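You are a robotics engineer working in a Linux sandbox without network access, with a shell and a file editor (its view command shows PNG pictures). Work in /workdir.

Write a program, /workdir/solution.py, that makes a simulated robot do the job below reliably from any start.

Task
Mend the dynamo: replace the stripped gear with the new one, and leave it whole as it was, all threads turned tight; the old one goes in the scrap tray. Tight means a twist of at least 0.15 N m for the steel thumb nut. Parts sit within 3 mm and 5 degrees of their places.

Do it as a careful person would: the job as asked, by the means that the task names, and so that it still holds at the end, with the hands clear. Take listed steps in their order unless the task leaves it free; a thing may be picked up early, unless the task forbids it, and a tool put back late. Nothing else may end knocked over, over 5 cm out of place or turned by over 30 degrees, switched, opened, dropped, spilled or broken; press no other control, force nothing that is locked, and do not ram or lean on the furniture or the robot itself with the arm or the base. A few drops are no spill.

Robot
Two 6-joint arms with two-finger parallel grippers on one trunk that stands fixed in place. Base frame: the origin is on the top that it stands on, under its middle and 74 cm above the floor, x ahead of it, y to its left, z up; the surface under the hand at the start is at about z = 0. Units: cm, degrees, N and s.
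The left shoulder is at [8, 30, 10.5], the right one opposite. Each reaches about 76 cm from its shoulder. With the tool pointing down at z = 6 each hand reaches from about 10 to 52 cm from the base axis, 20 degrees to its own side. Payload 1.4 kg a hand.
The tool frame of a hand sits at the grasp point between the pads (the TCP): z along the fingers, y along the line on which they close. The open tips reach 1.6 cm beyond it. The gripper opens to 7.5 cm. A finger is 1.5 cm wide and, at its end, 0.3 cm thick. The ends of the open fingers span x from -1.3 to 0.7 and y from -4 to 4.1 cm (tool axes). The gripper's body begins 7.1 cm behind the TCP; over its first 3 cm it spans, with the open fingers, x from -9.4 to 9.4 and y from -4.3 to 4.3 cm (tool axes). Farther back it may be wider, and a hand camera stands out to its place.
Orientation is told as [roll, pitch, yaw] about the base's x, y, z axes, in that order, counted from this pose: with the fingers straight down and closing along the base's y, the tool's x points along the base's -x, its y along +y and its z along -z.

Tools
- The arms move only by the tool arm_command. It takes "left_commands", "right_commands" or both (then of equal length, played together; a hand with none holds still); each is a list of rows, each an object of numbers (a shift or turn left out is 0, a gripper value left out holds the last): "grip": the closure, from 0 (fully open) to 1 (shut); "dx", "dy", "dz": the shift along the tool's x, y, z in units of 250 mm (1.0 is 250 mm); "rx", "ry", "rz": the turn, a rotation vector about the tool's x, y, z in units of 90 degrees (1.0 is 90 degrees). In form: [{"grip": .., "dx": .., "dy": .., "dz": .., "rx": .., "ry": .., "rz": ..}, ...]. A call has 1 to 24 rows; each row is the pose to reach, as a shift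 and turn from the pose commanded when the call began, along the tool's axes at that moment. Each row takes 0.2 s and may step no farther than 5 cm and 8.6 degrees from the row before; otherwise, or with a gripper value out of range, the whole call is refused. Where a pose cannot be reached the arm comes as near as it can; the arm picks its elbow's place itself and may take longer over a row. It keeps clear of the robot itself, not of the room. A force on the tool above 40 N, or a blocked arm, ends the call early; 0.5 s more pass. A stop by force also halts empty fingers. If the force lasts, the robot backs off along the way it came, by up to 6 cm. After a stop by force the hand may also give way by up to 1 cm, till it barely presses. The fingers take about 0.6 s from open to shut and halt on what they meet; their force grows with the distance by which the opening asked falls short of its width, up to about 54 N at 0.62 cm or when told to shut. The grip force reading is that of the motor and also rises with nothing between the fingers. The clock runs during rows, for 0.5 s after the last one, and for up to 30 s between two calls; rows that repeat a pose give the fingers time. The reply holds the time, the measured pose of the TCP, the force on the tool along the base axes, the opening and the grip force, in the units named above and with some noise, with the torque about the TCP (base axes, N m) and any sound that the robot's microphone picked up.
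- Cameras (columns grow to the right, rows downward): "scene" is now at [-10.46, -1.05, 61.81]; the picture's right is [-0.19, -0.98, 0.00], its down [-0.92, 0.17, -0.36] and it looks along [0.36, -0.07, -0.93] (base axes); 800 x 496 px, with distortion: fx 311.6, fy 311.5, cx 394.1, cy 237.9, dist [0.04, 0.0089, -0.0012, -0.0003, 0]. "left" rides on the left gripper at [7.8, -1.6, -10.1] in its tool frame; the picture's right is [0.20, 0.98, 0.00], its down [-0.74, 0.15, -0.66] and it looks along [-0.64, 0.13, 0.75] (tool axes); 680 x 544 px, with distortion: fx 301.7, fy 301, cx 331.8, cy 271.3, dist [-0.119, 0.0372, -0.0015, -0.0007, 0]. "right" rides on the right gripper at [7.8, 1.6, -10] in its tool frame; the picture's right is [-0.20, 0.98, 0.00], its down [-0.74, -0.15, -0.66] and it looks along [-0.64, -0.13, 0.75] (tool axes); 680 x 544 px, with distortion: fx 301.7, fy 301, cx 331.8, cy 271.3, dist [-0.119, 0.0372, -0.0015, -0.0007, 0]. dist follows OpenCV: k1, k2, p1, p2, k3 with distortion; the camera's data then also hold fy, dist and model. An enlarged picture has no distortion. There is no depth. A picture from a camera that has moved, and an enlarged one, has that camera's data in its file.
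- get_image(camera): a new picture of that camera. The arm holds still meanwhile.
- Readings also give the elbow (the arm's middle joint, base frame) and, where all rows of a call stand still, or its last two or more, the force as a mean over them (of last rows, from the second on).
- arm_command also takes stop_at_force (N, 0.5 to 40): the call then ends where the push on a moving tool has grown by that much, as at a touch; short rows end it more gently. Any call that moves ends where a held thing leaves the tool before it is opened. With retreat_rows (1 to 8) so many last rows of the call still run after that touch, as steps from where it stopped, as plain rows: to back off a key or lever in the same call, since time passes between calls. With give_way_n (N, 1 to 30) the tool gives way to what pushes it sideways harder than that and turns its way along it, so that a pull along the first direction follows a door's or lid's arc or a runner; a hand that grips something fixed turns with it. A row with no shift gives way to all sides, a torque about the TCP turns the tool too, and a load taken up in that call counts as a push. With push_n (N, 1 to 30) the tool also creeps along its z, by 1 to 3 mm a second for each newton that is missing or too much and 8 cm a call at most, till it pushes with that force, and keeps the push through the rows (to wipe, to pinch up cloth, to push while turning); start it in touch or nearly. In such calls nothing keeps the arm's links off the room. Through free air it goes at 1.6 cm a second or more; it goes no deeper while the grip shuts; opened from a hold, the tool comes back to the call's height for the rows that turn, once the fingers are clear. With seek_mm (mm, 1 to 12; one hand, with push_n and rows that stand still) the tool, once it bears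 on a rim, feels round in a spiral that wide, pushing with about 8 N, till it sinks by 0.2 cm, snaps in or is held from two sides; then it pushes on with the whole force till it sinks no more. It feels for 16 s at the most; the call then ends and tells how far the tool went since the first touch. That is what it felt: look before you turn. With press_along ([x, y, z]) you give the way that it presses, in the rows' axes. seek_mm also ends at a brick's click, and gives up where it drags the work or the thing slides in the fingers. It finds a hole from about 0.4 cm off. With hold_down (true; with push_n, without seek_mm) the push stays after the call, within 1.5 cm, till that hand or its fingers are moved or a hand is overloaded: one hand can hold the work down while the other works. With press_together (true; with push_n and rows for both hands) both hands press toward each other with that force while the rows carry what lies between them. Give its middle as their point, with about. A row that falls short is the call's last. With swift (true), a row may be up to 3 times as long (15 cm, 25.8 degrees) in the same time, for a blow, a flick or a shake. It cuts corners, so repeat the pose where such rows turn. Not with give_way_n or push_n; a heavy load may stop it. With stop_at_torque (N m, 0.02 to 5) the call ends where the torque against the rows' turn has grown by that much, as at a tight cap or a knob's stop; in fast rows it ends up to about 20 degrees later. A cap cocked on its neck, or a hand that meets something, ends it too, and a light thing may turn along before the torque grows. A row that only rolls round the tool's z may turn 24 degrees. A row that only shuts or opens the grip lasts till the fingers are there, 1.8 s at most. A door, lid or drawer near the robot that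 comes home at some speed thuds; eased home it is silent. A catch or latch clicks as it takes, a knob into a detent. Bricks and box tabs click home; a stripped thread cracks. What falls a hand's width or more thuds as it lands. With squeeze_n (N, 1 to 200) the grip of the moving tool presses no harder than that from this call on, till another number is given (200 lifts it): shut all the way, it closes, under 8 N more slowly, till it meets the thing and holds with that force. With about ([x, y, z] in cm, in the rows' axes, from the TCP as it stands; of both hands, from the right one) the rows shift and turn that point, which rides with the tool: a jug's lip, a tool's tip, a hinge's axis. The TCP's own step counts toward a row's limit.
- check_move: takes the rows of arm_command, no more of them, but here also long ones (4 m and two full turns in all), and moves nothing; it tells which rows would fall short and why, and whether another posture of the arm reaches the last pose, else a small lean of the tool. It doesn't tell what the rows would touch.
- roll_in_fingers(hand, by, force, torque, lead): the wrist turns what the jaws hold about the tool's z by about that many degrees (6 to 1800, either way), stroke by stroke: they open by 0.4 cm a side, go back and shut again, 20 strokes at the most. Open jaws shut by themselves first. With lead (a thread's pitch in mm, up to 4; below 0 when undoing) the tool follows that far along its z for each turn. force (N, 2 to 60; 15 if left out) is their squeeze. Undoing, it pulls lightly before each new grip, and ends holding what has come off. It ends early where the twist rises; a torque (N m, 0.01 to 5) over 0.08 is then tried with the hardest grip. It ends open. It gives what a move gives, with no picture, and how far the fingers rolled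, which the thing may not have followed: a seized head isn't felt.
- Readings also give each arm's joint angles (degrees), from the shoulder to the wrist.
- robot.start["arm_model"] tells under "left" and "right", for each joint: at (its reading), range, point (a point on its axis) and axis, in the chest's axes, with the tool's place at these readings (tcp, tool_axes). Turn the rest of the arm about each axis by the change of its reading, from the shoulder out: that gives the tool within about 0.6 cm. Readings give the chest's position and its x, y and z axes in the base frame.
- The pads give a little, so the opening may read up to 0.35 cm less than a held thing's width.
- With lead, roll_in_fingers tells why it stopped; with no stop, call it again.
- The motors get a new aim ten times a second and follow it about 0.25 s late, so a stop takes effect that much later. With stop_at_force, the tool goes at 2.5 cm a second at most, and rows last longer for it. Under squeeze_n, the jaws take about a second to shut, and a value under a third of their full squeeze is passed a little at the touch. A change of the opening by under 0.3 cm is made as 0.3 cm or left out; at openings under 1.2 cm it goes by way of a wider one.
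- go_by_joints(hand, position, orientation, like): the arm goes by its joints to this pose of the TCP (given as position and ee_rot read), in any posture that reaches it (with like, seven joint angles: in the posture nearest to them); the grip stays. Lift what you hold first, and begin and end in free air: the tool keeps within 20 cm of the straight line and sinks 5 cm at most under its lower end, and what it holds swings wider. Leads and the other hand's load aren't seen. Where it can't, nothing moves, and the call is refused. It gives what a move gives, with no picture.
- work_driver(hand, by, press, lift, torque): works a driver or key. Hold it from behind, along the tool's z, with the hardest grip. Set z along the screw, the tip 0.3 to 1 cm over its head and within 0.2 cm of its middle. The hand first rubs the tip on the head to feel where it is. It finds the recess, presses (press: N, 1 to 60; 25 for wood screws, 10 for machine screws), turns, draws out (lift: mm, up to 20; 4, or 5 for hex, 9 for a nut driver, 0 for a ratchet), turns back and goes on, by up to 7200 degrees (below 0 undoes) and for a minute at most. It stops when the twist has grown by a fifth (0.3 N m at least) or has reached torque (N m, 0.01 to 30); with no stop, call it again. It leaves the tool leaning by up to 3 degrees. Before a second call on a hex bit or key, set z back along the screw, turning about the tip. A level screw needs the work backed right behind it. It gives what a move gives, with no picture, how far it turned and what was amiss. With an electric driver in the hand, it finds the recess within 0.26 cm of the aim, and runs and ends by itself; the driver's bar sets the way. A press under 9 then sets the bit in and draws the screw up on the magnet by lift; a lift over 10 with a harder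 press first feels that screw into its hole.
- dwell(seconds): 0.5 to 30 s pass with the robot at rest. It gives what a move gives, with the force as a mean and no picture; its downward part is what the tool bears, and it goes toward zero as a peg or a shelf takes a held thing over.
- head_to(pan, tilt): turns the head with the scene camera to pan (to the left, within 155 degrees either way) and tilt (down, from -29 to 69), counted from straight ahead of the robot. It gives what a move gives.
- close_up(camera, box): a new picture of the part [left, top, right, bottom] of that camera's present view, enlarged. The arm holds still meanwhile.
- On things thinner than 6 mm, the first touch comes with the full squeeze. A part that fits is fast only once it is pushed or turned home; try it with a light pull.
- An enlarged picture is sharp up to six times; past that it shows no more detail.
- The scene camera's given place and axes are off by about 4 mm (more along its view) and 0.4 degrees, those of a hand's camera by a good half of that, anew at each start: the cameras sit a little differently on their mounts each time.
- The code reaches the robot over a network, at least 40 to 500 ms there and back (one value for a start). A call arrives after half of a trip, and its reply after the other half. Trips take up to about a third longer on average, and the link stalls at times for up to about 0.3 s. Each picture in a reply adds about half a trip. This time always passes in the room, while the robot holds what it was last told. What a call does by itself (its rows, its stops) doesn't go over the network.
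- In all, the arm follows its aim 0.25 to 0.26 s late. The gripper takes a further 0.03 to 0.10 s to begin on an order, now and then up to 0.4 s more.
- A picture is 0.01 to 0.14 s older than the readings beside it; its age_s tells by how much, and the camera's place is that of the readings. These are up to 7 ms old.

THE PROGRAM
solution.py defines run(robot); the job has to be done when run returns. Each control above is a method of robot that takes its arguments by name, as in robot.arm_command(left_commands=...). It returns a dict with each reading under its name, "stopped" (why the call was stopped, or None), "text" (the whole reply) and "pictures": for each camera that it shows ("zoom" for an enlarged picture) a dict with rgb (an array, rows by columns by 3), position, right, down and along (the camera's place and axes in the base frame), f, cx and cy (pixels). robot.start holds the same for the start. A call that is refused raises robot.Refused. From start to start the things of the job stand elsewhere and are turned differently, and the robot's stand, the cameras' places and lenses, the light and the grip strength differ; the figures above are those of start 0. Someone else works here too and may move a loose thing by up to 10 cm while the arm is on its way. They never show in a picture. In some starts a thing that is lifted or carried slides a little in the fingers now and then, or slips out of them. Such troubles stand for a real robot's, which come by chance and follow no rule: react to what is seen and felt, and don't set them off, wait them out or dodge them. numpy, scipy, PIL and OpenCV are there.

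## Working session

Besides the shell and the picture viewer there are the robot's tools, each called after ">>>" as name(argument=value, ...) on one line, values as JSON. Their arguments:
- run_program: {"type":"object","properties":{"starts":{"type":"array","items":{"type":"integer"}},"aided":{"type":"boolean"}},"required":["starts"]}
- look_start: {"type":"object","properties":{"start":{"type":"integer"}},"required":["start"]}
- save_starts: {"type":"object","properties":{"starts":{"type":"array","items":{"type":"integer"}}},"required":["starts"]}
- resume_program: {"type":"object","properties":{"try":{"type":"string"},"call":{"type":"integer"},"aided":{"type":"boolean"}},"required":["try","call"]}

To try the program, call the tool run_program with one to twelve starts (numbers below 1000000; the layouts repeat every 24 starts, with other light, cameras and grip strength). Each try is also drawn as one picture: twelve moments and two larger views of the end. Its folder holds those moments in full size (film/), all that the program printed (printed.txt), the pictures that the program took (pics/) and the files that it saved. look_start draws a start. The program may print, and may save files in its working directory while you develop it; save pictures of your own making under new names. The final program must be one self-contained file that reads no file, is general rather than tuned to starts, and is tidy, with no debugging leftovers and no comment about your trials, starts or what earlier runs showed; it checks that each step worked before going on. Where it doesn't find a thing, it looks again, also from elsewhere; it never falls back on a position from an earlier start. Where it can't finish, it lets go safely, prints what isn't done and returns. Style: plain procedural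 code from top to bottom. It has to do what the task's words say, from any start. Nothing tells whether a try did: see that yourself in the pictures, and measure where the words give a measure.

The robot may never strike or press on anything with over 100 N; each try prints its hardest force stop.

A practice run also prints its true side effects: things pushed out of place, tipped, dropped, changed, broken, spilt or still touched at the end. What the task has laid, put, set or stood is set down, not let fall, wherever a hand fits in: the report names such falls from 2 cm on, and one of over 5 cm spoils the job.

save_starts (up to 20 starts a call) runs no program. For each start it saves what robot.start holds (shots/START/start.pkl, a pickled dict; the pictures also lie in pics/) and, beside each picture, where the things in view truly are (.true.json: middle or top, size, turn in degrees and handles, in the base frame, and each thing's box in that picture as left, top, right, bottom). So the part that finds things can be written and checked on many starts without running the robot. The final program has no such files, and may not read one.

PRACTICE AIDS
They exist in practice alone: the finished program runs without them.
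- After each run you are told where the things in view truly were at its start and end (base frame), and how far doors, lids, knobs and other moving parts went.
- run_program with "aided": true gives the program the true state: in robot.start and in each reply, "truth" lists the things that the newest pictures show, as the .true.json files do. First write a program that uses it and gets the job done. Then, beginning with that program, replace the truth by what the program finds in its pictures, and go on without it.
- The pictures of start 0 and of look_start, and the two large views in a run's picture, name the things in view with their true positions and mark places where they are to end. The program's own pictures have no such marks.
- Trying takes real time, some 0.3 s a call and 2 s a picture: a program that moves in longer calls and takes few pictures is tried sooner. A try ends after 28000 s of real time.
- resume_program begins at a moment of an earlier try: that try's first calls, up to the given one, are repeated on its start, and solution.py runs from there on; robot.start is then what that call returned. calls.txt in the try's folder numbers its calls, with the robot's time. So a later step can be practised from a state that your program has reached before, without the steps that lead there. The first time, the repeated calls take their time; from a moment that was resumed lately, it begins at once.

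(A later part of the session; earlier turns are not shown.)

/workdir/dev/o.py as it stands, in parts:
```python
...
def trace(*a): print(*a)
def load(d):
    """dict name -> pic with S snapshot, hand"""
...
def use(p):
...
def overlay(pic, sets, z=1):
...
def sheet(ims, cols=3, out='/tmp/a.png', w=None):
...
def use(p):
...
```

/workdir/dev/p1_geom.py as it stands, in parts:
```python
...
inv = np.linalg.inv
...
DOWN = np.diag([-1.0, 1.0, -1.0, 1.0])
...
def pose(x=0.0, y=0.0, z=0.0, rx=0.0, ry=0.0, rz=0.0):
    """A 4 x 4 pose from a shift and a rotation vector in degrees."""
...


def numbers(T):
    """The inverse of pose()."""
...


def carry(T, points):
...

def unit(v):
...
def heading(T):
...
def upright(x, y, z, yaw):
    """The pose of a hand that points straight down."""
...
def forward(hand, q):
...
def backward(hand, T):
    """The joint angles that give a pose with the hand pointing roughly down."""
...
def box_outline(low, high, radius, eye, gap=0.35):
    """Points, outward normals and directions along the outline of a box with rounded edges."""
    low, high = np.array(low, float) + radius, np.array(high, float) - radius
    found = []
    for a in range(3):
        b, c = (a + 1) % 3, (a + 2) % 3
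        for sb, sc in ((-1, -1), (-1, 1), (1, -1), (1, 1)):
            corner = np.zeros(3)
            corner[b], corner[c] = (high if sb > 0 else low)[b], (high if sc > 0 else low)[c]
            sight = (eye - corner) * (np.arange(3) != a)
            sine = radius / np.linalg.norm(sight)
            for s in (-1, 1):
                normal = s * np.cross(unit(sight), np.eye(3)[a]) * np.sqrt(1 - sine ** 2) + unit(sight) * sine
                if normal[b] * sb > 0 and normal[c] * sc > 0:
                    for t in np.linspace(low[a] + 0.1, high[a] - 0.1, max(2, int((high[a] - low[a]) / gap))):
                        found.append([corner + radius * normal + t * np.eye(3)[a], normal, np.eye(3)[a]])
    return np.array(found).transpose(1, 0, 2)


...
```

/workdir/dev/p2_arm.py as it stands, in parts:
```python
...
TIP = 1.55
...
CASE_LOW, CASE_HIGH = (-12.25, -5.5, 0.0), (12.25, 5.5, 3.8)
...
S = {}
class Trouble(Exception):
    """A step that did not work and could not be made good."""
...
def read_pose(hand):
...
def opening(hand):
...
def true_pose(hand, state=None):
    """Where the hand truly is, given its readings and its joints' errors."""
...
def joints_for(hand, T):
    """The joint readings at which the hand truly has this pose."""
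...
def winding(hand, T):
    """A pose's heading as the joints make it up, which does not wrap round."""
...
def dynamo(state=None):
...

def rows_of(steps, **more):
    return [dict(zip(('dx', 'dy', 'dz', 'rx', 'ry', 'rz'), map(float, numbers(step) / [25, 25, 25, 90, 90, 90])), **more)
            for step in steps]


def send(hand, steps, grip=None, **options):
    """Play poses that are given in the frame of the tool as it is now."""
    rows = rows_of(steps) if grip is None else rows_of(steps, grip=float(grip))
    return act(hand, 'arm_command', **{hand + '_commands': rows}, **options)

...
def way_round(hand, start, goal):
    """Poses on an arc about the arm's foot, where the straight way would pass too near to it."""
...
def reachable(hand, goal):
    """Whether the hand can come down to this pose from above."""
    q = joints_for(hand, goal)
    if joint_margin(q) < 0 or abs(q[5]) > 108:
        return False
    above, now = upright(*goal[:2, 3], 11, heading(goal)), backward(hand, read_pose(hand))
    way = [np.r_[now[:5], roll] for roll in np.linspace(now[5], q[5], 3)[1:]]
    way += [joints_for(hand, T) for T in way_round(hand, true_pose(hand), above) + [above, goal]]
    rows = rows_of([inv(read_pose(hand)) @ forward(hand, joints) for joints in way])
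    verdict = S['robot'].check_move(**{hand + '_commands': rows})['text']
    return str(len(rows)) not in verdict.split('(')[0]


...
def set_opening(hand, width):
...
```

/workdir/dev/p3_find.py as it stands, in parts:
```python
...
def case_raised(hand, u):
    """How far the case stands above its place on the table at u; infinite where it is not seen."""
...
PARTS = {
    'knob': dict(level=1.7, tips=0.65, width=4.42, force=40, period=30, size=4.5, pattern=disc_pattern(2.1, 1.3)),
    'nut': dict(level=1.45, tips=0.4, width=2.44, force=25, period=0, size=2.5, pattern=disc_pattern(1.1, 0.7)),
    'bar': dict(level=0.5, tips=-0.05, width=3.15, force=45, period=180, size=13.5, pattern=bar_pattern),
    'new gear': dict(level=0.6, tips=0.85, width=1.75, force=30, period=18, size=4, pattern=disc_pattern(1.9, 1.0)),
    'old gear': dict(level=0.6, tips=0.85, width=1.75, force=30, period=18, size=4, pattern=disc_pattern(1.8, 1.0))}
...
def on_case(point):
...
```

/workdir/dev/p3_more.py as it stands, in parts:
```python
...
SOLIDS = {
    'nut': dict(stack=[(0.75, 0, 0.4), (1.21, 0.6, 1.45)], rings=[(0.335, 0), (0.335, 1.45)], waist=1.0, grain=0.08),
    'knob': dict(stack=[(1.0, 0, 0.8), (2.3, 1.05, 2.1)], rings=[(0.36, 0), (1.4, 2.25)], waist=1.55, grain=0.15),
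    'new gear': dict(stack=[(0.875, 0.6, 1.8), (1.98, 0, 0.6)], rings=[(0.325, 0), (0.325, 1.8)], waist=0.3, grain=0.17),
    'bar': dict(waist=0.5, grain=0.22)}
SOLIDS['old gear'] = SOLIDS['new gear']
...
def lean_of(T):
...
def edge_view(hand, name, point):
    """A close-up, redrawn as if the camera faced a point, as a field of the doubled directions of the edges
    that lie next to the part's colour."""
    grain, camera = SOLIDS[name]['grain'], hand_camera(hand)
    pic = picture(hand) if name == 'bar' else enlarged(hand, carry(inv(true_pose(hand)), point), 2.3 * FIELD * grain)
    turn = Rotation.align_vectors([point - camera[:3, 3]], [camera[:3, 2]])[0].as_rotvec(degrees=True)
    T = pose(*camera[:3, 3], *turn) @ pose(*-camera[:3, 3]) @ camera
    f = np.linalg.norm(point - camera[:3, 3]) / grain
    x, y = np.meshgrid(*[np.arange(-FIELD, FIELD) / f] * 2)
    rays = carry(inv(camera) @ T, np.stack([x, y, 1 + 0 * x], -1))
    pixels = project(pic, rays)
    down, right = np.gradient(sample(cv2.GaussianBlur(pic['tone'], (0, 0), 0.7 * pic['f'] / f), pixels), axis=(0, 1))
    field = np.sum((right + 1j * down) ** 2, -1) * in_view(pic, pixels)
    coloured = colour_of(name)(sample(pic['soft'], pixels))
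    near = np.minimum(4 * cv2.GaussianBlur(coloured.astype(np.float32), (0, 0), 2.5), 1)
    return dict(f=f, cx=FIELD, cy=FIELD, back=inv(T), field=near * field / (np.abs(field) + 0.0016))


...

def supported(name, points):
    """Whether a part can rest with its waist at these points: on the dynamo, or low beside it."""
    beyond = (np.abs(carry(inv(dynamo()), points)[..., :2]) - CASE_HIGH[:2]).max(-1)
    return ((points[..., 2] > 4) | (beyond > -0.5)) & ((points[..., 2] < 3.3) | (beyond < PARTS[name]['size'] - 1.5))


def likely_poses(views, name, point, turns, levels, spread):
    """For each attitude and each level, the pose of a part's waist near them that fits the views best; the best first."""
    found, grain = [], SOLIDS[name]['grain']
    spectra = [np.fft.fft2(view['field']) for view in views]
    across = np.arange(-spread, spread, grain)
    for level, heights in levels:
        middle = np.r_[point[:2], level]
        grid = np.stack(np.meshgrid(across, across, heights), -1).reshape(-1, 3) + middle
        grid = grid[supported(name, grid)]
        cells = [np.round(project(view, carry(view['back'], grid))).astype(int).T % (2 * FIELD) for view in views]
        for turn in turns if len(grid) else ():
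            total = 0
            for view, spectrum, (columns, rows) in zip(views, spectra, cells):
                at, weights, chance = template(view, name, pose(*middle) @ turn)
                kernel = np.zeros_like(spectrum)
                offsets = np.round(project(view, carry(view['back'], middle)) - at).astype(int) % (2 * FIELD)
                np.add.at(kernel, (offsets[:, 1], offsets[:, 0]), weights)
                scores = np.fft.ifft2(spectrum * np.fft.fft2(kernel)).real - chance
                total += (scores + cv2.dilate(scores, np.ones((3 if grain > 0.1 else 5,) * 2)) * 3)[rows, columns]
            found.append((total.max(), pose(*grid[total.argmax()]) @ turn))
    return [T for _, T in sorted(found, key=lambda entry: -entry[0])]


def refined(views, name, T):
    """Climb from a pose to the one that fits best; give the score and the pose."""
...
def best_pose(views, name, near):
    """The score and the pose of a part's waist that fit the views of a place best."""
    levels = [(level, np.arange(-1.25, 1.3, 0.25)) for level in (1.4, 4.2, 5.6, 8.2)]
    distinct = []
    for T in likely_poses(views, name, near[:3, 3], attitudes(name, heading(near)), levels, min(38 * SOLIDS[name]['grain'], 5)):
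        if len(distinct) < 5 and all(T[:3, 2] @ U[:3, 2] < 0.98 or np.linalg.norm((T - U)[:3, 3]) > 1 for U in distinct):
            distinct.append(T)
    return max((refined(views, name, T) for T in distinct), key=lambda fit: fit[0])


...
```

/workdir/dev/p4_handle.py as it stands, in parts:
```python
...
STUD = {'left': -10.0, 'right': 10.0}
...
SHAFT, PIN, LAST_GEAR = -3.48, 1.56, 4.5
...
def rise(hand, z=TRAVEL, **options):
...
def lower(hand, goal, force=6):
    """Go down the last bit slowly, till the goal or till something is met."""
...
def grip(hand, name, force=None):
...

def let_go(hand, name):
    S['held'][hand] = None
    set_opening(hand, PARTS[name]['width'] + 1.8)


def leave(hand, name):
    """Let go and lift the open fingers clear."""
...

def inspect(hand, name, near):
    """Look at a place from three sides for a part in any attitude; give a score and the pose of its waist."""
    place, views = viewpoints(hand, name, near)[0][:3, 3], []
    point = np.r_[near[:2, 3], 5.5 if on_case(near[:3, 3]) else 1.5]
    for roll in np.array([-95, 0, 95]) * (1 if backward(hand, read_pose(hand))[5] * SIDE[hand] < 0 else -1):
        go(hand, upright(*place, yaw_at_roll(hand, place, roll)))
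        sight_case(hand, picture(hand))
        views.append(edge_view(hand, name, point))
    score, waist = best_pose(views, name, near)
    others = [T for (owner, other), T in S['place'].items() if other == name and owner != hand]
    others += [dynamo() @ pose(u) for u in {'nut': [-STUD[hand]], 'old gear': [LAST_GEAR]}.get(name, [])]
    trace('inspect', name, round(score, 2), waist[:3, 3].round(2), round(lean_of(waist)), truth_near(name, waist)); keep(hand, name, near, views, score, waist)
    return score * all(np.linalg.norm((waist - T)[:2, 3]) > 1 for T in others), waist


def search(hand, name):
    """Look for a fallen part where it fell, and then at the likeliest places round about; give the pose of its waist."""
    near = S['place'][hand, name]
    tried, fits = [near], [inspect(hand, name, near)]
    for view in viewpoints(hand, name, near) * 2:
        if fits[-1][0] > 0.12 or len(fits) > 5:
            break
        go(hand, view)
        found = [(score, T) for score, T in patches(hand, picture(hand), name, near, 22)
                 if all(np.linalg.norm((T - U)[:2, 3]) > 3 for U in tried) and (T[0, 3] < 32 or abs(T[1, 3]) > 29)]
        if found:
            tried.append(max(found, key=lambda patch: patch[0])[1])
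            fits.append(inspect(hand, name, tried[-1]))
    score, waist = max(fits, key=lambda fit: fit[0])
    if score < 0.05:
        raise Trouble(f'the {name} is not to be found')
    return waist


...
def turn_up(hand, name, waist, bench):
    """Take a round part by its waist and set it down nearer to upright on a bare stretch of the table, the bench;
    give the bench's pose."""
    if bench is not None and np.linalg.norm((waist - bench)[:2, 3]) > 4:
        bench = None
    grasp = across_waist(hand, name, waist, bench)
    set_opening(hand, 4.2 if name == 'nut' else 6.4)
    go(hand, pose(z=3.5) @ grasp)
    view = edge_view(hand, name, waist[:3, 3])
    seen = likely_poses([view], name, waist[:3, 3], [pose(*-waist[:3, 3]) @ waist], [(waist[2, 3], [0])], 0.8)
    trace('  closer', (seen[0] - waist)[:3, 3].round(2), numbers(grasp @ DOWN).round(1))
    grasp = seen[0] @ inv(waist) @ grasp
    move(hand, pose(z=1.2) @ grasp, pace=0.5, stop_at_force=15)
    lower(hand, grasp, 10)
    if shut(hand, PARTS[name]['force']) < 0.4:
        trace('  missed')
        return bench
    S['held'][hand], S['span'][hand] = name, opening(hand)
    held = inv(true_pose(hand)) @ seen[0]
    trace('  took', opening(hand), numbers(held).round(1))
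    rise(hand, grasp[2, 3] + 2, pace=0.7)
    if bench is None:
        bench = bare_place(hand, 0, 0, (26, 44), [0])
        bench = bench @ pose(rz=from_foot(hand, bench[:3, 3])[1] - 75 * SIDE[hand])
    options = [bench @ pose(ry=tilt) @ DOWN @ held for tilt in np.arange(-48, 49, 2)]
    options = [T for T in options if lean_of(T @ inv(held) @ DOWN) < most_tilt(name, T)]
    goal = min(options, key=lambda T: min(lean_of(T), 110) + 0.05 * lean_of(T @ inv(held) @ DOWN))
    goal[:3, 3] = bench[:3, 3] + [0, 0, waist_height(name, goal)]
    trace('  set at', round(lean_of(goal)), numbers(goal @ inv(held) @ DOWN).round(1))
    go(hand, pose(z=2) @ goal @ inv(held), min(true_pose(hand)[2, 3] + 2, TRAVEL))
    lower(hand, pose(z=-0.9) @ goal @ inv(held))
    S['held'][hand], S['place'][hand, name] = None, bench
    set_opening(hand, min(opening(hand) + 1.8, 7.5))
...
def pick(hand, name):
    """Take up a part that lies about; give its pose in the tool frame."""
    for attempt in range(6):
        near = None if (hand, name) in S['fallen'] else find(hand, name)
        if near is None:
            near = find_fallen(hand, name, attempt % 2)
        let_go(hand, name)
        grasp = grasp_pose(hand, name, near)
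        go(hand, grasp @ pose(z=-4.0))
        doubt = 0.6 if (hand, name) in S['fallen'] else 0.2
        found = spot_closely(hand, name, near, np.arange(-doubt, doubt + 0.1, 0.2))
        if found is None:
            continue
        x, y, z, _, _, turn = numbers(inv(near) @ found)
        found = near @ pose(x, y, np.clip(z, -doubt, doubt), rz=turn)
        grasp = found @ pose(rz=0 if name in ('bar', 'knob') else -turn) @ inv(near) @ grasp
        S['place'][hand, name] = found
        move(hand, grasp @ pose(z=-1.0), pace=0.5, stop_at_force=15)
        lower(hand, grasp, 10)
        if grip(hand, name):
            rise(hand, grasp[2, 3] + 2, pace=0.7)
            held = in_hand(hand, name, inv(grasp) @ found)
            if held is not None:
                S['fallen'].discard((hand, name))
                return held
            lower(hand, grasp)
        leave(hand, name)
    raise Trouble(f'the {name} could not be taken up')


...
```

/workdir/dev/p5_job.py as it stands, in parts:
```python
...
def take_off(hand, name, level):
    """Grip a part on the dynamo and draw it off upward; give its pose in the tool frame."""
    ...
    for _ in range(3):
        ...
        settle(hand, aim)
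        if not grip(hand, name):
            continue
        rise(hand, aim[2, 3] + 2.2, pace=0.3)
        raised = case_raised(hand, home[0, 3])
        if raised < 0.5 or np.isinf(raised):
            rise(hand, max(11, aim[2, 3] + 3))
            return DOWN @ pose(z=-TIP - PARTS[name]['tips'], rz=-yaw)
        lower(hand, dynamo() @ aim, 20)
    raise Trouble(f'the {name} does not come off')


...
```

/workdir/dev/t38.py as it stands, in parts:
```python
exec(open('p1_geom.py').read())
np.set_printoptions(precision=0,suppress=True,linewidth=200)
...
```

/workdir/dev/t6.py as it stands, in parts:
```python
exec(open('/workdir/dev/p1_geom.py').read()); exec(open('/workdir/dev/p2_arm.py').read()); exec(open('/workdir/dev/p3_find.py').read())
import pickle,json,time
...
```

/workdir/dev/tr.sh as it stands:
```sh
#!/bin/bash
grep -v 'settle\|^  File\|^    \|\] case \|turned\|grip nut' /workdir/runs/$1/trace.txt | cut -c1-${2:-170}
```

```bash
cd /workdir/dev; python3 - <<'EOF'
import re
def sub(path, old, new, n=1):
    s=open(path).read(); assert s.count(old)>=1, (path, old); s=s.replace(old,new) if n==0 else s.replace(old,new,n); open(path,'w').write(s)
sub('p2_arm.py', '''def rows_of(steps, **more):
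    return [dict(zip(('dx', 'dy', 'dz', 'rx', 'ry', 'rz'), map(float, numbers(step) / [25, 25, 25, 90, 90, 90])), **more)
            for step in steps]


def send(hand, steps, grip=None, **options):
    """Play poses that are given in the frame of the tool as it is now."""
    rows = rows_of(steps) if grip is None else rows_of(steps, grip=float(grip))
''', '''def row_of(step):
    return dict(zip(('dx', 'dy', 'dz', 'rx', 'ry', 'rz'), map(float, step / [25, 25, 25, 90, 90, 90])))


def send(hand, steps, grip=None, **options):
    """Play poses that are given in the frame of the tool as it is now."""
    rows = [row_of(numbers(step)) | ({} if grip is None else {'grip': float(grip)}) for step in steps]
''')
sub('p2_arm.py', '''    above, now = upright(*goal[:2, 3], 11, heading(goal)), backward(hand, read_pose(hand))
    way = [np.r_[now[:5], roll] for roll in np.linspace(now[5], q[5], 3)[1:]]
    way += [joints_for(hand, T) for T in way_round(hand, true_pose(hand), above) + [above, goal]]
    rows = rows_of([inv(read_pose(hand)) @ forward(hand, joints) for joints in way])
''', '''    here, above, rows = true_pose(hand), upright(*goal[:2, 3], 11, heading(goal)), []
    for T in way_round(hand, here, above) + [above, goal]:
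        step = numbers(inv(read_pose(hand)) @ forward(hand, joints_for(hand, T)))
        if abs(step[5] + winding(hand, T) - winding(hand, here)) > 180:
            step[3:] -= 360 * unit(step[3:])
        rows.append(row_of(step))
''')
sub('p1_geom.py', "sine = radius / np.linalg.norm(sight)", "sine = radius / max(np.linalg.norm(sight), radius)")
sub('p4_handle.py', '''def inspect(hand, name, near):''', '''def could_be(hand, name, T):
    """Whether a place is neither under the leaflet nor taken by another part."""
    others = [place for key, place in S['place'].items() if key != (hand, name) and key[1] != 'bar']
    others += [dynamo() @ pose(u) for u in (*STUD.values(), LAST_GEAR)]
    return (T[0, 3] < 31.5 or abs(T[1, 3]) > 29) and (name == 'bar' or all(np.linalg.norm((T - U)[:2, 3]) > 1.7 for U in others))


def inspect(hand, name, near):''')
sub('p4_handle.py', '''    others = [T for (owner, other), T in S['place'].items() if other == name and owner != hand]
    others += [dynamo() @ pose(u) for u in {'nut': [-STUD[hand]], 'old gear': [LAST_GEAR]}.get(name, [])]
''', '')
sub('p4_handle.py', '''    return score * all(np.linalg.norm((waist - T)[:2, 3]) > 1 for T in others), waist
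''', '''    on_open_table = abs(waist[1, 3]) > 38
    return (score + 0.05 * on_open_table) * could_be(hand, name, waist), waist
''')
sub('p4_handle.py', "for U in tried) and (T[0, 3] < 32 or abs(T[1, 3]) > 29)]", "for U in tried) and could_be(hand, name, T)]")
sub('p4_handle.py', "if score < 0.05:", "if score < 0.09:")
sub('p4_handle.py', '''def let_go(hand, name):''', '''def lifts_alone(hand, grasp):
    """Lift what is gripped a little; where the case comes along, go down again."""
    rise(hand, grasp[2, 3] + 2.2, pace=0.3)
    if on_case(grasp[:3, 3]) and 0.5 < case_raised(hand, carry(inv(dynamo()), grasp[:3, 3])[0]) < np.inf:
        lower(hand, grasp, 20)
        return False
    return True


def let_go(hand, name):''')
sub('p4_handle.py', '''    seen = likely_poses([view], name, waist[:3, 3], [pose(*-waist[:3, 3]) @ waist], [(waist[2, 3], [0])], 0.8)
    trace('  closer', (seen[0] - waist)[:3, 3].round(2), numbers(grasp @ DOWN).round(1))
    grasp = seen[0] @ inv(waist) @ grasp
''', '''    seen, *_ = likely_poses([view], name, waist[:3, 3], [pose(*-waist[:3, 3]) @ waist], [(waist[2, 3], [0])], 0.8) + [waist]
    trace('  closer', (seen - waist)[:3, 3].round(2), numbers(grasp @ DOWN).round(1))
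    grasp = seen @ inv(waist) @ grasp
''')
sub('p4_handle.py', '''        trace('  missed')
        return bench
    S['held'][hand], S['span'][hand] = name, opening(hand)
    held = inv(true_pose(hand)) @ seen[0]
    trace('  took', opening(hand), numbers(held).round(1))
    rise(hand, grasp[2, 3] + 2, pace=0.7)
''', '''        trace('  missed')
        set_opening(hand, 4.2)
        return bench
    S['held'][hand], S['span'][hand] = name, opening(hand)
    held = inv(true_pose(hand)) @ seen
    trace('  took', opening(hand), numbers(held).round(1))
    if not lifts_alone(hand, grasp):
        leave(hand, name)
        raise Trouble(f'the {name} is caught on the dynamo')
''')
sub('p4_handle.py', '''        if grip(hand, name):
            rise(hand, grasp[2, 3] + 2, pace=0.7)
            held = in_hand''', '''        if grip(hand, name) and lifts_alone(hand, grasp):
            held = in_hand''')
sub('p5_job.py', '''        if not grip(hand, name):
            continue
        rise(hand, aim[2, 3] + 2.2, pace=0.3)
        raised = case_raised(hand, home[0, 3])
        if raised < 0.5 or np.isinf(raised):
            rise(hand, max(11, aim[2, 3] + 3))
            return DOWN @ pose(z=-TIP - PARTS[name]['tips'], rz=-yaw)
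        lower(hand, dynamo() @ aim, 20)
''', '''        if grip(hand, name) and lifts_alone(hand, dynamo() @ aim):
            rise(hand, max(11, aim[2, 3] + 3))
            return DOWN @ pose(z=-TIP - PARTS[name]['tips'], rz=-yaw)
''')
EOF
python3 --version; grep -n "rows_of" *.py | grep -v "^e[0-9]\|^t[0-9]"; cat o.py; cat t42.py; ls ../runs/035_start40 ../runs/035_start41
```

```text
Python 3.13.15
import glob as _g
for _f in sorted(_g.glob('/workdir/dev/p[0-9]_*.py')): exec(open(_f).read())
import pickle, json, glob, copy
from PIL import Image, ImageDraw
np.set_printoptions(linewidth=200, suppress=True, precision=3)
def trace(*a): print(*a)
def load(d):
    """dict name -> pic with S snapshot, hand"""
    d='/workdir/runs/'+d
    L = pickle.load(open(d + '/log.pkl', 'rb')); out = {}; last=None
    files = {c: sorted(glob.glob(f'{d}/pics/*_{c}.png'),key=lambda f:int(f.split('/')[-1].split('_')[0])) for c in ('left', 'right', 'scene', 'zoom')}
    n={c:sum(c in e['pics'] for _,_,e in L) for c in files}
    for c in files: files[c]=files[c][len(files[c])-n[c]:] if n[c]<=len(files[c]) else [None]*(n[c]-len(files[c]))+files[c]
    base=next((e['S'].get('base',0) for _,_,e in L if e.get('S')),0)
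    for i, (k, a, e) in enumerate(L):
        for c, p in e['pics'].items():
            f = files[c].pop(0)
            if f is None or e['S'] is None: continue
            p = dict(p); p['file']=f; p['name'] = f.split('/')[-1][:-4]; p['hand'] = a.get('camera', c); p['S']=e['S']; p['call']=i+base; p['truth']=e.get('truth')
            out[p['name']]=p
    return out
def use(p):
    S.clear(); S.update(copy.deepcopy(p['S']))
    q=prepared(dict(p, rgb=np.array(Image.open(p['file']).convert('RGB'))))
    if p['hand'] in SIDE and 'zoom' not in p['name']: q['hidden']=gripper_mask(p['hand'],q)
    return q
def overlay(pic, sets, z=1):
    m = Image.fromarray(pic['rgb']).resize((pic['rgb'].shape[1] * z, pic['rgb'].shape[0] * z), Image.BICUBIC); d = ImageDraw.Draw(m)
    for px, col in sets:
        for x, y in (np.asarray(px).reshape(-1, 2) + 0.5) * z - 0.5: d.rectangle([x - 0.6, y - 0.6, x + 0.6, y + 0.6], fill=col)
    d.text((3,3),pic.get('name',''),fill='yellow')
    return m
def sheet(ims, cols=3, out='/tmp/a.png', w=None):
    if w: ims=[m.resize((w,int(m.height*w/m.width)),Image.LANCZOS) for m in ims]
    w=max(m.width for m in ims); h=max(m.height for m in ims); W=Image.new('RGB',(w*cols,h*((len(ims)+cols-1)//cols)))
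    for i,m in enumerate(ims): W.paste(m,((i%cols)*w,(i//cols)*h))
    W.save(out)
def ortho(pic,cam,z,c,half,n=500,tick=0.5):
    g,col,seen=plan_view(pic,cam,z,np.array(c)-half,np.array(c)+half,2*half/n)
    m=Image.fromarray(np.uint8(col*seen[...,None]).transpose(1,0,2)[::-1]); d=ImageDraw.Draw(m)
    for t in np.arange(-np.floor(half/tick),np.floor(half/tick)+1)*tick:
        p=(t+half)/2/half*n; d.line([p,n/2-3,p,n/2+3],fill='cyan'); d.line([n/2-3,p,n/2+3,p],fill='cyan')
    d.text((3,3),f"{pic['name']} z={z}",fill='yellow'); return m
def upgrade(s):
    """old 29-state snapshot -> 33"""
    if len(s['state'])==29:
        M=np.zeros((33,29)); idx=list(range(12))+[14]+list(range(15,27))+[29]+[30,31,32]
        M[idx,range(29)]=1; s['state']=M@s['state']; s['cover']=M@s['cover']@M.T
_use=use
def use(p):
    upgrade(p['S']); return _use(p)
exec(open('o.py').read())
import sys
res=[]
for f in sorted(glob.glob('/workdir/runs/03[1-9]*/insp_*.pkl')):
    d=pickle.load(open(f,'rb'))
    if d['name']!=sys.argv[1]: continue
    S['state']=d['state']; out=[]
    for mod in eval(sys.argv[2]):
        SOLIDS[d['name']].update(mod)
        sc,w=best_pose(d['views'],d['name'],d['near']); out+= [round(sc,2),w[:3,3].round(1),round(lean_of(w)),'|']
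    print(f[14:].replace('insp_','')[:-4],d['truth'],*out)
../runs/035_start40:
calls.txt
ck_0.pkl
ck_1.pkl
ck_2.pkl
ck_3.pkl
ck_4.pkl
ck_5.pkl
film
film.png
insp_255.pkl
insp_271.pkl
insp_282.pkl
insp_293.pkl
log.pkl
pics
printed.txt
solution.py
trace.txt

../runs/035_start41:
calls.txt
ck_0.pkl
ck_1.pkl
ck_2.pkl
ck_3.pkl
ck_4.pkl
ck_5.pkl
film
film.png
insp_236.pkl
insp_252.pkl
insp_263.pkl
insp_274.pkl
insp_286.pkl
log.pkl
pics
printed.txt
solution.py
trace.txt
```

```bash
cd /workdir/dev; ./tr.sh 035_start40 | tail -22; ./tr.sh 035_start41 | tail -22; cat > t44.py <<'EOF'
exec(open('o.py').read())
ims=[]
for d,lo,hi in (('035_start40',243,256),('035_start41',224,237)):
    P=load(d)
    for p in P.values():
        if 'zoom' in p['name'] and lo<=p['call']<=hi: ims.append(overlay(use(p),[]))
sheet(ims,3,w=500)
EOF
python3 t44.py
```

```text
[195 396s w572]   lower 1.24 [-2.4, -4.4, -2.6] False
[196 399s w575]   lower 0.41 [-1.6, -1.9, -0.1] False
[200 406s w580] ===== 4 taking the cover bar off
[202 409s w584] bare 26 0.947 [ 29.5  47.2   0.    0.    0.  -45. ]
[204 414s w589] bare 26 1.0 [ 31.  44.   0.   0.   0. -45.]
[213 428s w601]   grip bar 3.14 41.0
[215 430s w605] raised 74 [-0.    0.05  0.03]
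[222 444s w619]   lower 0.52 [2.0, 0.4, 1.7] False
[223 445s w621]   lower 0.52 [1.3, -0.4, 1.7] False
[227 451s w626] ===== 5 putting the stripped gear in the scrap tray
[233 462s w636]   grip old gear 1.68 27.5
[235 464s w640] raised 91 [ 1.53 -0.08  0.08]
[242 474s w651] INJECTED right old gear [20.9 -5.6 11.9] -29 ([24.9, -6.1, 0.9], 180)
[255 492s w672] inspect old gear 0.14 [24.5  -0.63  3.85] 0 ([24.9, -6.1, 0.9], 180)
[260 501s w680] closely old gear 0.2 [24.24 -0.45  3.78  0.24 -1.74 -5.4 ]
[271 516s w698] inspect old gear 0.06 [24.37 -0.87  4.2 ] 0 ([24.9, -6.1, 0.9], 180)
[282 537s w724] inspect old gear 0.06 [25.   -5.82  1.65] 180 ([24.9, -6.1, 0.9], 180)
[293 557s w744] inspect old gear 0.12 [24.78 -0.47  3.3 ] 0 ([24.9, -6.1, 0.9], 180)
[298 568s w751] 
IndexError: list index out of range

[298 568s w751] FAILED 5 putting the stripped gear in the scrap tray list index out of range
[179 355s w544]   lower 0.42 [0.6, 2.3, 1.0] False
[183 362s w550] ===== 4 taking the cover bar off
[185 365s w554] bare 26 0.954 [ 29.5  47.    0.    0.    0.  -45. ]
[187 370s w558] bare 26 1.0 [ 31.  44.   0.   0.   0. -45.]
[193 380s w567]   grip bar 3.13 40.5
[195 382s w572] raised 78 [-0.    0.   -0.01]
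[202 394s w585]   lower 0.38 [2.9, 1.4, 1.4] False
[206 400s w590] ===== 5 putting the stripped gear in the scrap tray
[214 412s w605]   grip old gear 1.68 26.8
[216 414s w609] raised 75 [ 1.63 -0.01  0.04]
[223 422s w619] INJECTED right old gear [20.4 -4.6 11.6] 21 ([19.5, -9.0, 0.9], 180)
[236 438s w640] inspect old gear 0.14 [23.32 -1.21  3.9 ] 0 ([19.5, -9.0, 0.9], 180)
[241 445s w647] closely old gear 0.2 [22.94 -1.19  3.73 -0.3   0.04 -6.12]
[252 458s w667] inspect old gear 0.06 [23.39 -1.62  4.05] 0 ([19.5, -9.0, 0.9], 180)
[263 477s w688] inspect old gear 0.08 [19.15 -8.94  0.9 ] 180 ([19.5, -9.0, 0.9], 180)
[274 495s w712] inspect old gear 0.08 [23.52 -1.4   3.9 ] 0 ([19.5, -9.0, 0.9], 180)
[283 511s w727] ODD right [21.2 16.6 12.5]  ['right hand out of reach, approached as far as the arm can: row 1 (row 1: joint 4 at its end (1 is at the shoulder); short by
[286 515s w734] inspect old gear 0.13 [21.23 16.58  4.15] 0 ([19.5, -9.0, 0.9], 180)
[287 515s w736] d_gear_out
<run_path>.Trouble: the old gear is out of reach

[287 515s w736] FAILED 5 putting the stripped gear in the scrap tray the old gear is out of reach
```

View /tmp/a.png

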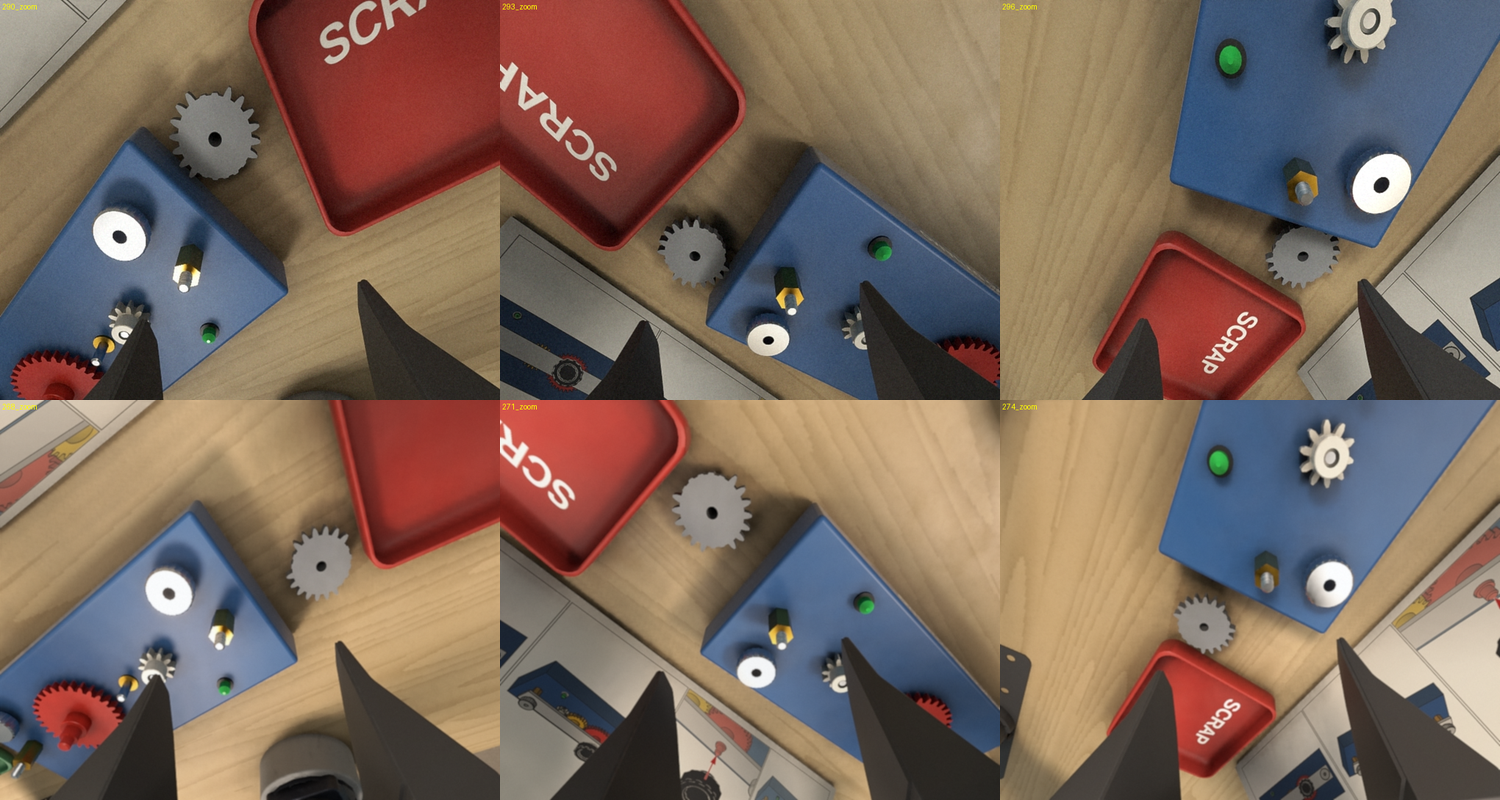

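```bash
cd /workdir/dev; python3 - <<'EOF'
def sub(path, old, new, n=1):
    s=open(path).read(); assert s.count(old)>=1, (path, old); s=s.replace(old,new) if n==0 else s.replace(old,new,n); open(path,'w').write(s)
s=open('p4_handle.py').read()
i=s.index('def could_be'); j=s.index('def inspect')
s=s[:i]+s[j:]; open('p4_handle.py','w').write(s)
sub('p4_handle.py','return (score + 0.05 * on_open_table) * could_be(hand, name, waist), waist','return score + 0.05 * on_open_table, waist')
sub('p4_handle.py','and could_be(hand, name, T)]','and could_lie(name, T[:3, 3] + [0, 0, 1])]')
s=open('p3_more.py').read()
i=s.index('def supported'); j=s.index('def likely_poses')
s=s[:i]+'''def could_lie(name, points):
    """Whether a part can rest with its waist at these points: on the dynamo or low beside it, and neither under
    the leaflet nor where another part is."""
    x, y, z = points.T
    beyond = (np.abs(carry(inv(dynamo()), points)[..., :2]) - CASE_HIGH[:2]).max(-1)
    others = [T for key, T in S['place'].items() if key not in S['fallen'] and key[1] != 'bar']
    others += [dynamo() @ pose(u) for u in (*STUD.values(), LAST_GEAR)]
    clear = np.all([np.hypot(x - T[0, 3], y - T[1, 3]) > 1.7 for T in others], 0) | (name == 'bar')
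    return clear & ((x < 31.5) | (np.abs(y) > 29)) & ((z > 4) | (beyond > -0.5)) & ((z < 3.3) | (beyond < PARTS[name]['size'] - 1.5))


'''+s[j:]
s=s.replace('grid[supported(name, grid)]','grid[could_lie(name, grid)]')
s=s.replace('''    return max((refined(views, name, T) for T in distinct), key=lambda fit: fit[0])''','''    return max((refined(views, name, T) for T in distinct), key=lambda fit: fit[0], default=(0, near))''')
s=s.replace("(0, 0), 0.7 * pic['f'] / f)","(0, 0), SOLIDS[name]['blur'] * pic['f'] / f)")
s=s.replace("waist=1.0, grain=0.08)","waist=1.0, grain=0.08, blur=0.7)").replace("waist=1.55, grain=0.15)","waist=1.55, grain=0.15, blur=0.7)").replace("waist=0.3, grain=0.17)","waist=0.3, grain=0.17, blur=0.7)").replace("waist=0.5, grain=0.22)","waist=0.5, grain=0.22, blur=0.7)")
open('p3_more.py','w').write(s)
EOF
cat > t45.py <<'EOF'
exec(open('o.py').read())
import sys
from multiprocessing import Pool
def job(f):
    d=pickle.load(open(f,'rb'))
    if sys.argv[1] not in d['name']: return
    P=load(f.split('/')[3]); ps=sorted([p for p in P.values() if 'zoom' in p['name'] and p['call']<=d['call']],key=lambda p:p['call'])[-3:]
    out=[]; name=d['name']
    for mod in eval(sys.argv[2]):
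        SOLIDS[name].update(mod); views=[]
        for p in ps:
            q=use(p); S['fallen']={(d['hand'],name)}; globals()['enlarged']=lambda *a: q
            near=d['near']; views.append(edge_view(d['hand'],name,np.r_[near[:2, 3], 5.5 if on_case(near[:3, 3]) else 1.5]))
        sc,w=best_pose(views,name,d['near']); out+= [round(sc,2),w[:3,3].round(1),round(lean_of(w)),'|']
    return ' '.join(map(str,[f[14:].replace('insp_','')[:-4],name,d['truth'],*out]))
with Pool(8) as pool:
    for r in pool.map(job,sorted(glob.glob('/workdir/runs/03[1-9]*/insp_*.pkl'))):
        if r: print(r)
EOF
nproc; OMP_NUM_THREADS=1 timeout 560 python3 t45.py gear "[dict(blur=0.7),dict(blur=1.1),dict(blur=1.5)]"
```

```text
2
032_start29/382 new gear ([18.7, 7.4, 6.6], 5) 0.22 [18.6  7.7  6.2] 0 | 0.32 [18.6  7.7  6.1] 0 | 0.33 [18.6  7.7  6.1] 0 |
032_start35/300 new gear ([20.4, 23.6, 1.5], 18) 0.17 [20.6 23.7  0.8] 0 | 0.25 [20.6 24.2  1.2] 17 | 0.27 [20.6 24.1  1.2] 17 |
032_start35/316 new gear ([20.4, 23.6, 1.5], 18) 0.19 [20.5 24.   1. ] 0 | 0.26 [20.5 23.9  1. ] 3 | 0.26 [20.5 24.2  1.1] 16 |
032_start35/332 new gear ([20.4, 23.6, 1.5], 18) 0.19 [20.4 23.8  1. ] 3 | 0.27 [20.4 23.9  1. ] 3 | 0.26 [20.5 24.3  1. ] 18 |
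032_start35/348 new gear ([20.4, 23.6, 1.5], 18) 0.19 [20.3 23.8  0.7] 0 | 0.26 [20.4 23.8  1. ] 3 | 0.26 [20.4 24.2  1. ] 14 |
032_start35/364 new gear ([20.4, 23.6, 1.5], 18) 0.19 [20.4 23.8  1. ] 0 | 0.26 [20.4 23.8  0.9] 3 | 0.26 [20.4 24.2  0.9] 17 |
032_start36/275 new gear ([19.8, 6.5, 6.7], 2) 0.25 [19.8  6.6  6.3] 1 | 0.33 [19.9  6.7  6.3] 1 | 0.34 [19.9  6.6  6.1] 0 |
032_start37/236 old gear ([32.1, -9.2, 2.3], 60) -0.03 [ 23.8 -14.    0.3] 180 | -0.03 [ 23.9 -14.1   0. ] 180 | -0.03 [21.9 -7.9  5.2] 79 |
032_start37/247 old gear ([32.1, -9.2, 2.3], 60) 0 [41.5 -6.3  0.3] 0 | 0 [41.5 -6.3  0.3] 0 | 0 [41.5 -6.3  0.3] 0 |
032_start37/258 old gear ([32.1, -9.2, 2.3], 60) 0.03 [28.6  3.8  9.2] 107 | 0.02 [30.2 -0.5  9.1] 104 | 0.03 [30.2 -0.4  9.1] 104 |
032_start37/269 old gear ([32.1, -9.2, 2.3], 60) -0.04 [23.4 -1.8  8.2] 180 | -0.04 [23.6 -1.8  8.2] 180 | -0.03 [23.6 -1.8  8.2] 180 |
032_start37/285 old gear ([32.1, -9.2, 2.3], 60) 0.03 [29.8 -2.4  8.1] 107 | 0.06 [29.6 -2.2  8.7] 98 | 0.07 [29.6 -2.1  8.8] 99 |
032_start37/296 old gear ([32.1, -9.2, 2.3], 60) 0 [41.2 -7.7  0.3] 0 | 0 [41.2 -7.7  0.3] 0 | 0 [41.2 -7.7  0.3] 0 |
032_start37/307 old gear ([32.1, -9.2, 2.3], 60) 0.03 [26.3 -4.6 -0.2] 65 | 0.03 [26.4 -4.6 -0.2] 65 | 0.03 [30.3 -2.5  8.9] 96 |
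032_start37/318 old gear ([32.1, -9.2, 2.3], 60) 0.12 [32.8 -9.6  2.5] 141 | 0.15 [32.8 -9.6  2.5] 139 | 0.14 [32.8 -9.6  2.3] 139 |
032_start37/338 old gear ([31.4, -9.3, 0.9], 0) 0.15 [31.5 -9.5  0.4] 5 | 0.18 [31.6 -9.3  0.3] 0 | 0.18 [31.4 -9.5  0.4] 0 |
032_start37/363 old gear ([31.6, -9.3, 0.9], 0) 0.15 [31.5 -9.4  0.7] 0 | 0.18 [31.5 -9.4  0.6] 1 | 0.18 [31.6 -9.4  0.6] 0 |
032_start37/434 new gear ([21.4, 3.1, 6.1], 53) 0.19 [21.7  2.9  5.8] 52 | 0.23 [21.6  2.7  5.9] 52 | 0.23 [21.6  2.7  5.9] 49 |
032_start38/292 new gear ([30.3, 32.0, 0.9], 0) -0.08 [26.5 30.6 -0.1] 180 | -0.05 [26.8 31.7  4.5] 180 | -0.06 [26.8 31.7  4.5] 180 |
032_start38/303 new gear ([30.3, 32.0, 0.9], 0) 0.16 [30.6 32.5  0.1] 0 | 0.26 [30.4 32.5  0.6] 0 | 0.28 [30.3 32.4  0.7] 0 |
035_start40/255 old gear ([24.9, -6.1, 0.9], 180) 0.06 [25.1 -6.3  1.1] 0 | 0.11 [25.1 -6.1  0.8] 180 | 0.13 [25.1 -6.1  0.9] 180 |
035_start40/271 old gear ([24.9, -6.1, 0.9], 180) 0.05 [25.  -5.8  1.7] 180 | 0.08 [25.  -6.1  1.5] 152 | 0.1 [25.1 -6.1  0.7] 180 |
035_start40/282 old gear ([24.9, -6.1, 0.9], 180) 0.06 [25.  -5.8  1.6] 180 | 0.15 [25.  -6.2  0.8] 180 | 0.17 [25.  -6.2  0.8] 180 |
035_start40/293 old gear ([24.9, -6.1, 0.9], 180) -0.0 [25.4  0.6  8.1] 123 | -0.01 [25.5  0.5  7.9] 123 | -0.01 [25.4  0.6  7.9] 121 |
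035_start41/236 old gear ([19.5, -9.0, 0.9], 180) 0.11 [19.1 -9.   1.1] 180 | 0.17 [19.2 -9.   0.9] 180 | 0.17 [19.4 -9.   1.1] 180 |
035_start41/252 old gear ([19.5, -9.0, 0.9], 180) 0.02 [27.2  2.3  7.7] 71 | 0.04 [27.2 -1.5  9.9] 103 | 0.05 [27.  -1.  10.2] 99 |
035_start41/263 old gear ([19.5, -9.0, 0.9], 180) 0.08 [19.2 -8.9  0.9] 180 | 0.16 [19.3 -9.   0.8] 180 | 0.2 [19.3 -9.   1. ] 180 |
035_start41/274 old gear ([19.5, -9.0, 0.9], 180) 0.04 [23.7 -3.7 -0.5] 66 | 0.04 [23.6 -3.7 -0.5] 65 | 0.04 [23.5 -3.7 -0.5] 66 |
035_start41/286 old gear ([19.5, -9.0, 0.9], 180) 0.06 [20.5 16.   6. ] 180 | 0.04 [21.4 17.8  4.2] 180 | 0.04 [21.4 17.8  4.2] 180 |
```

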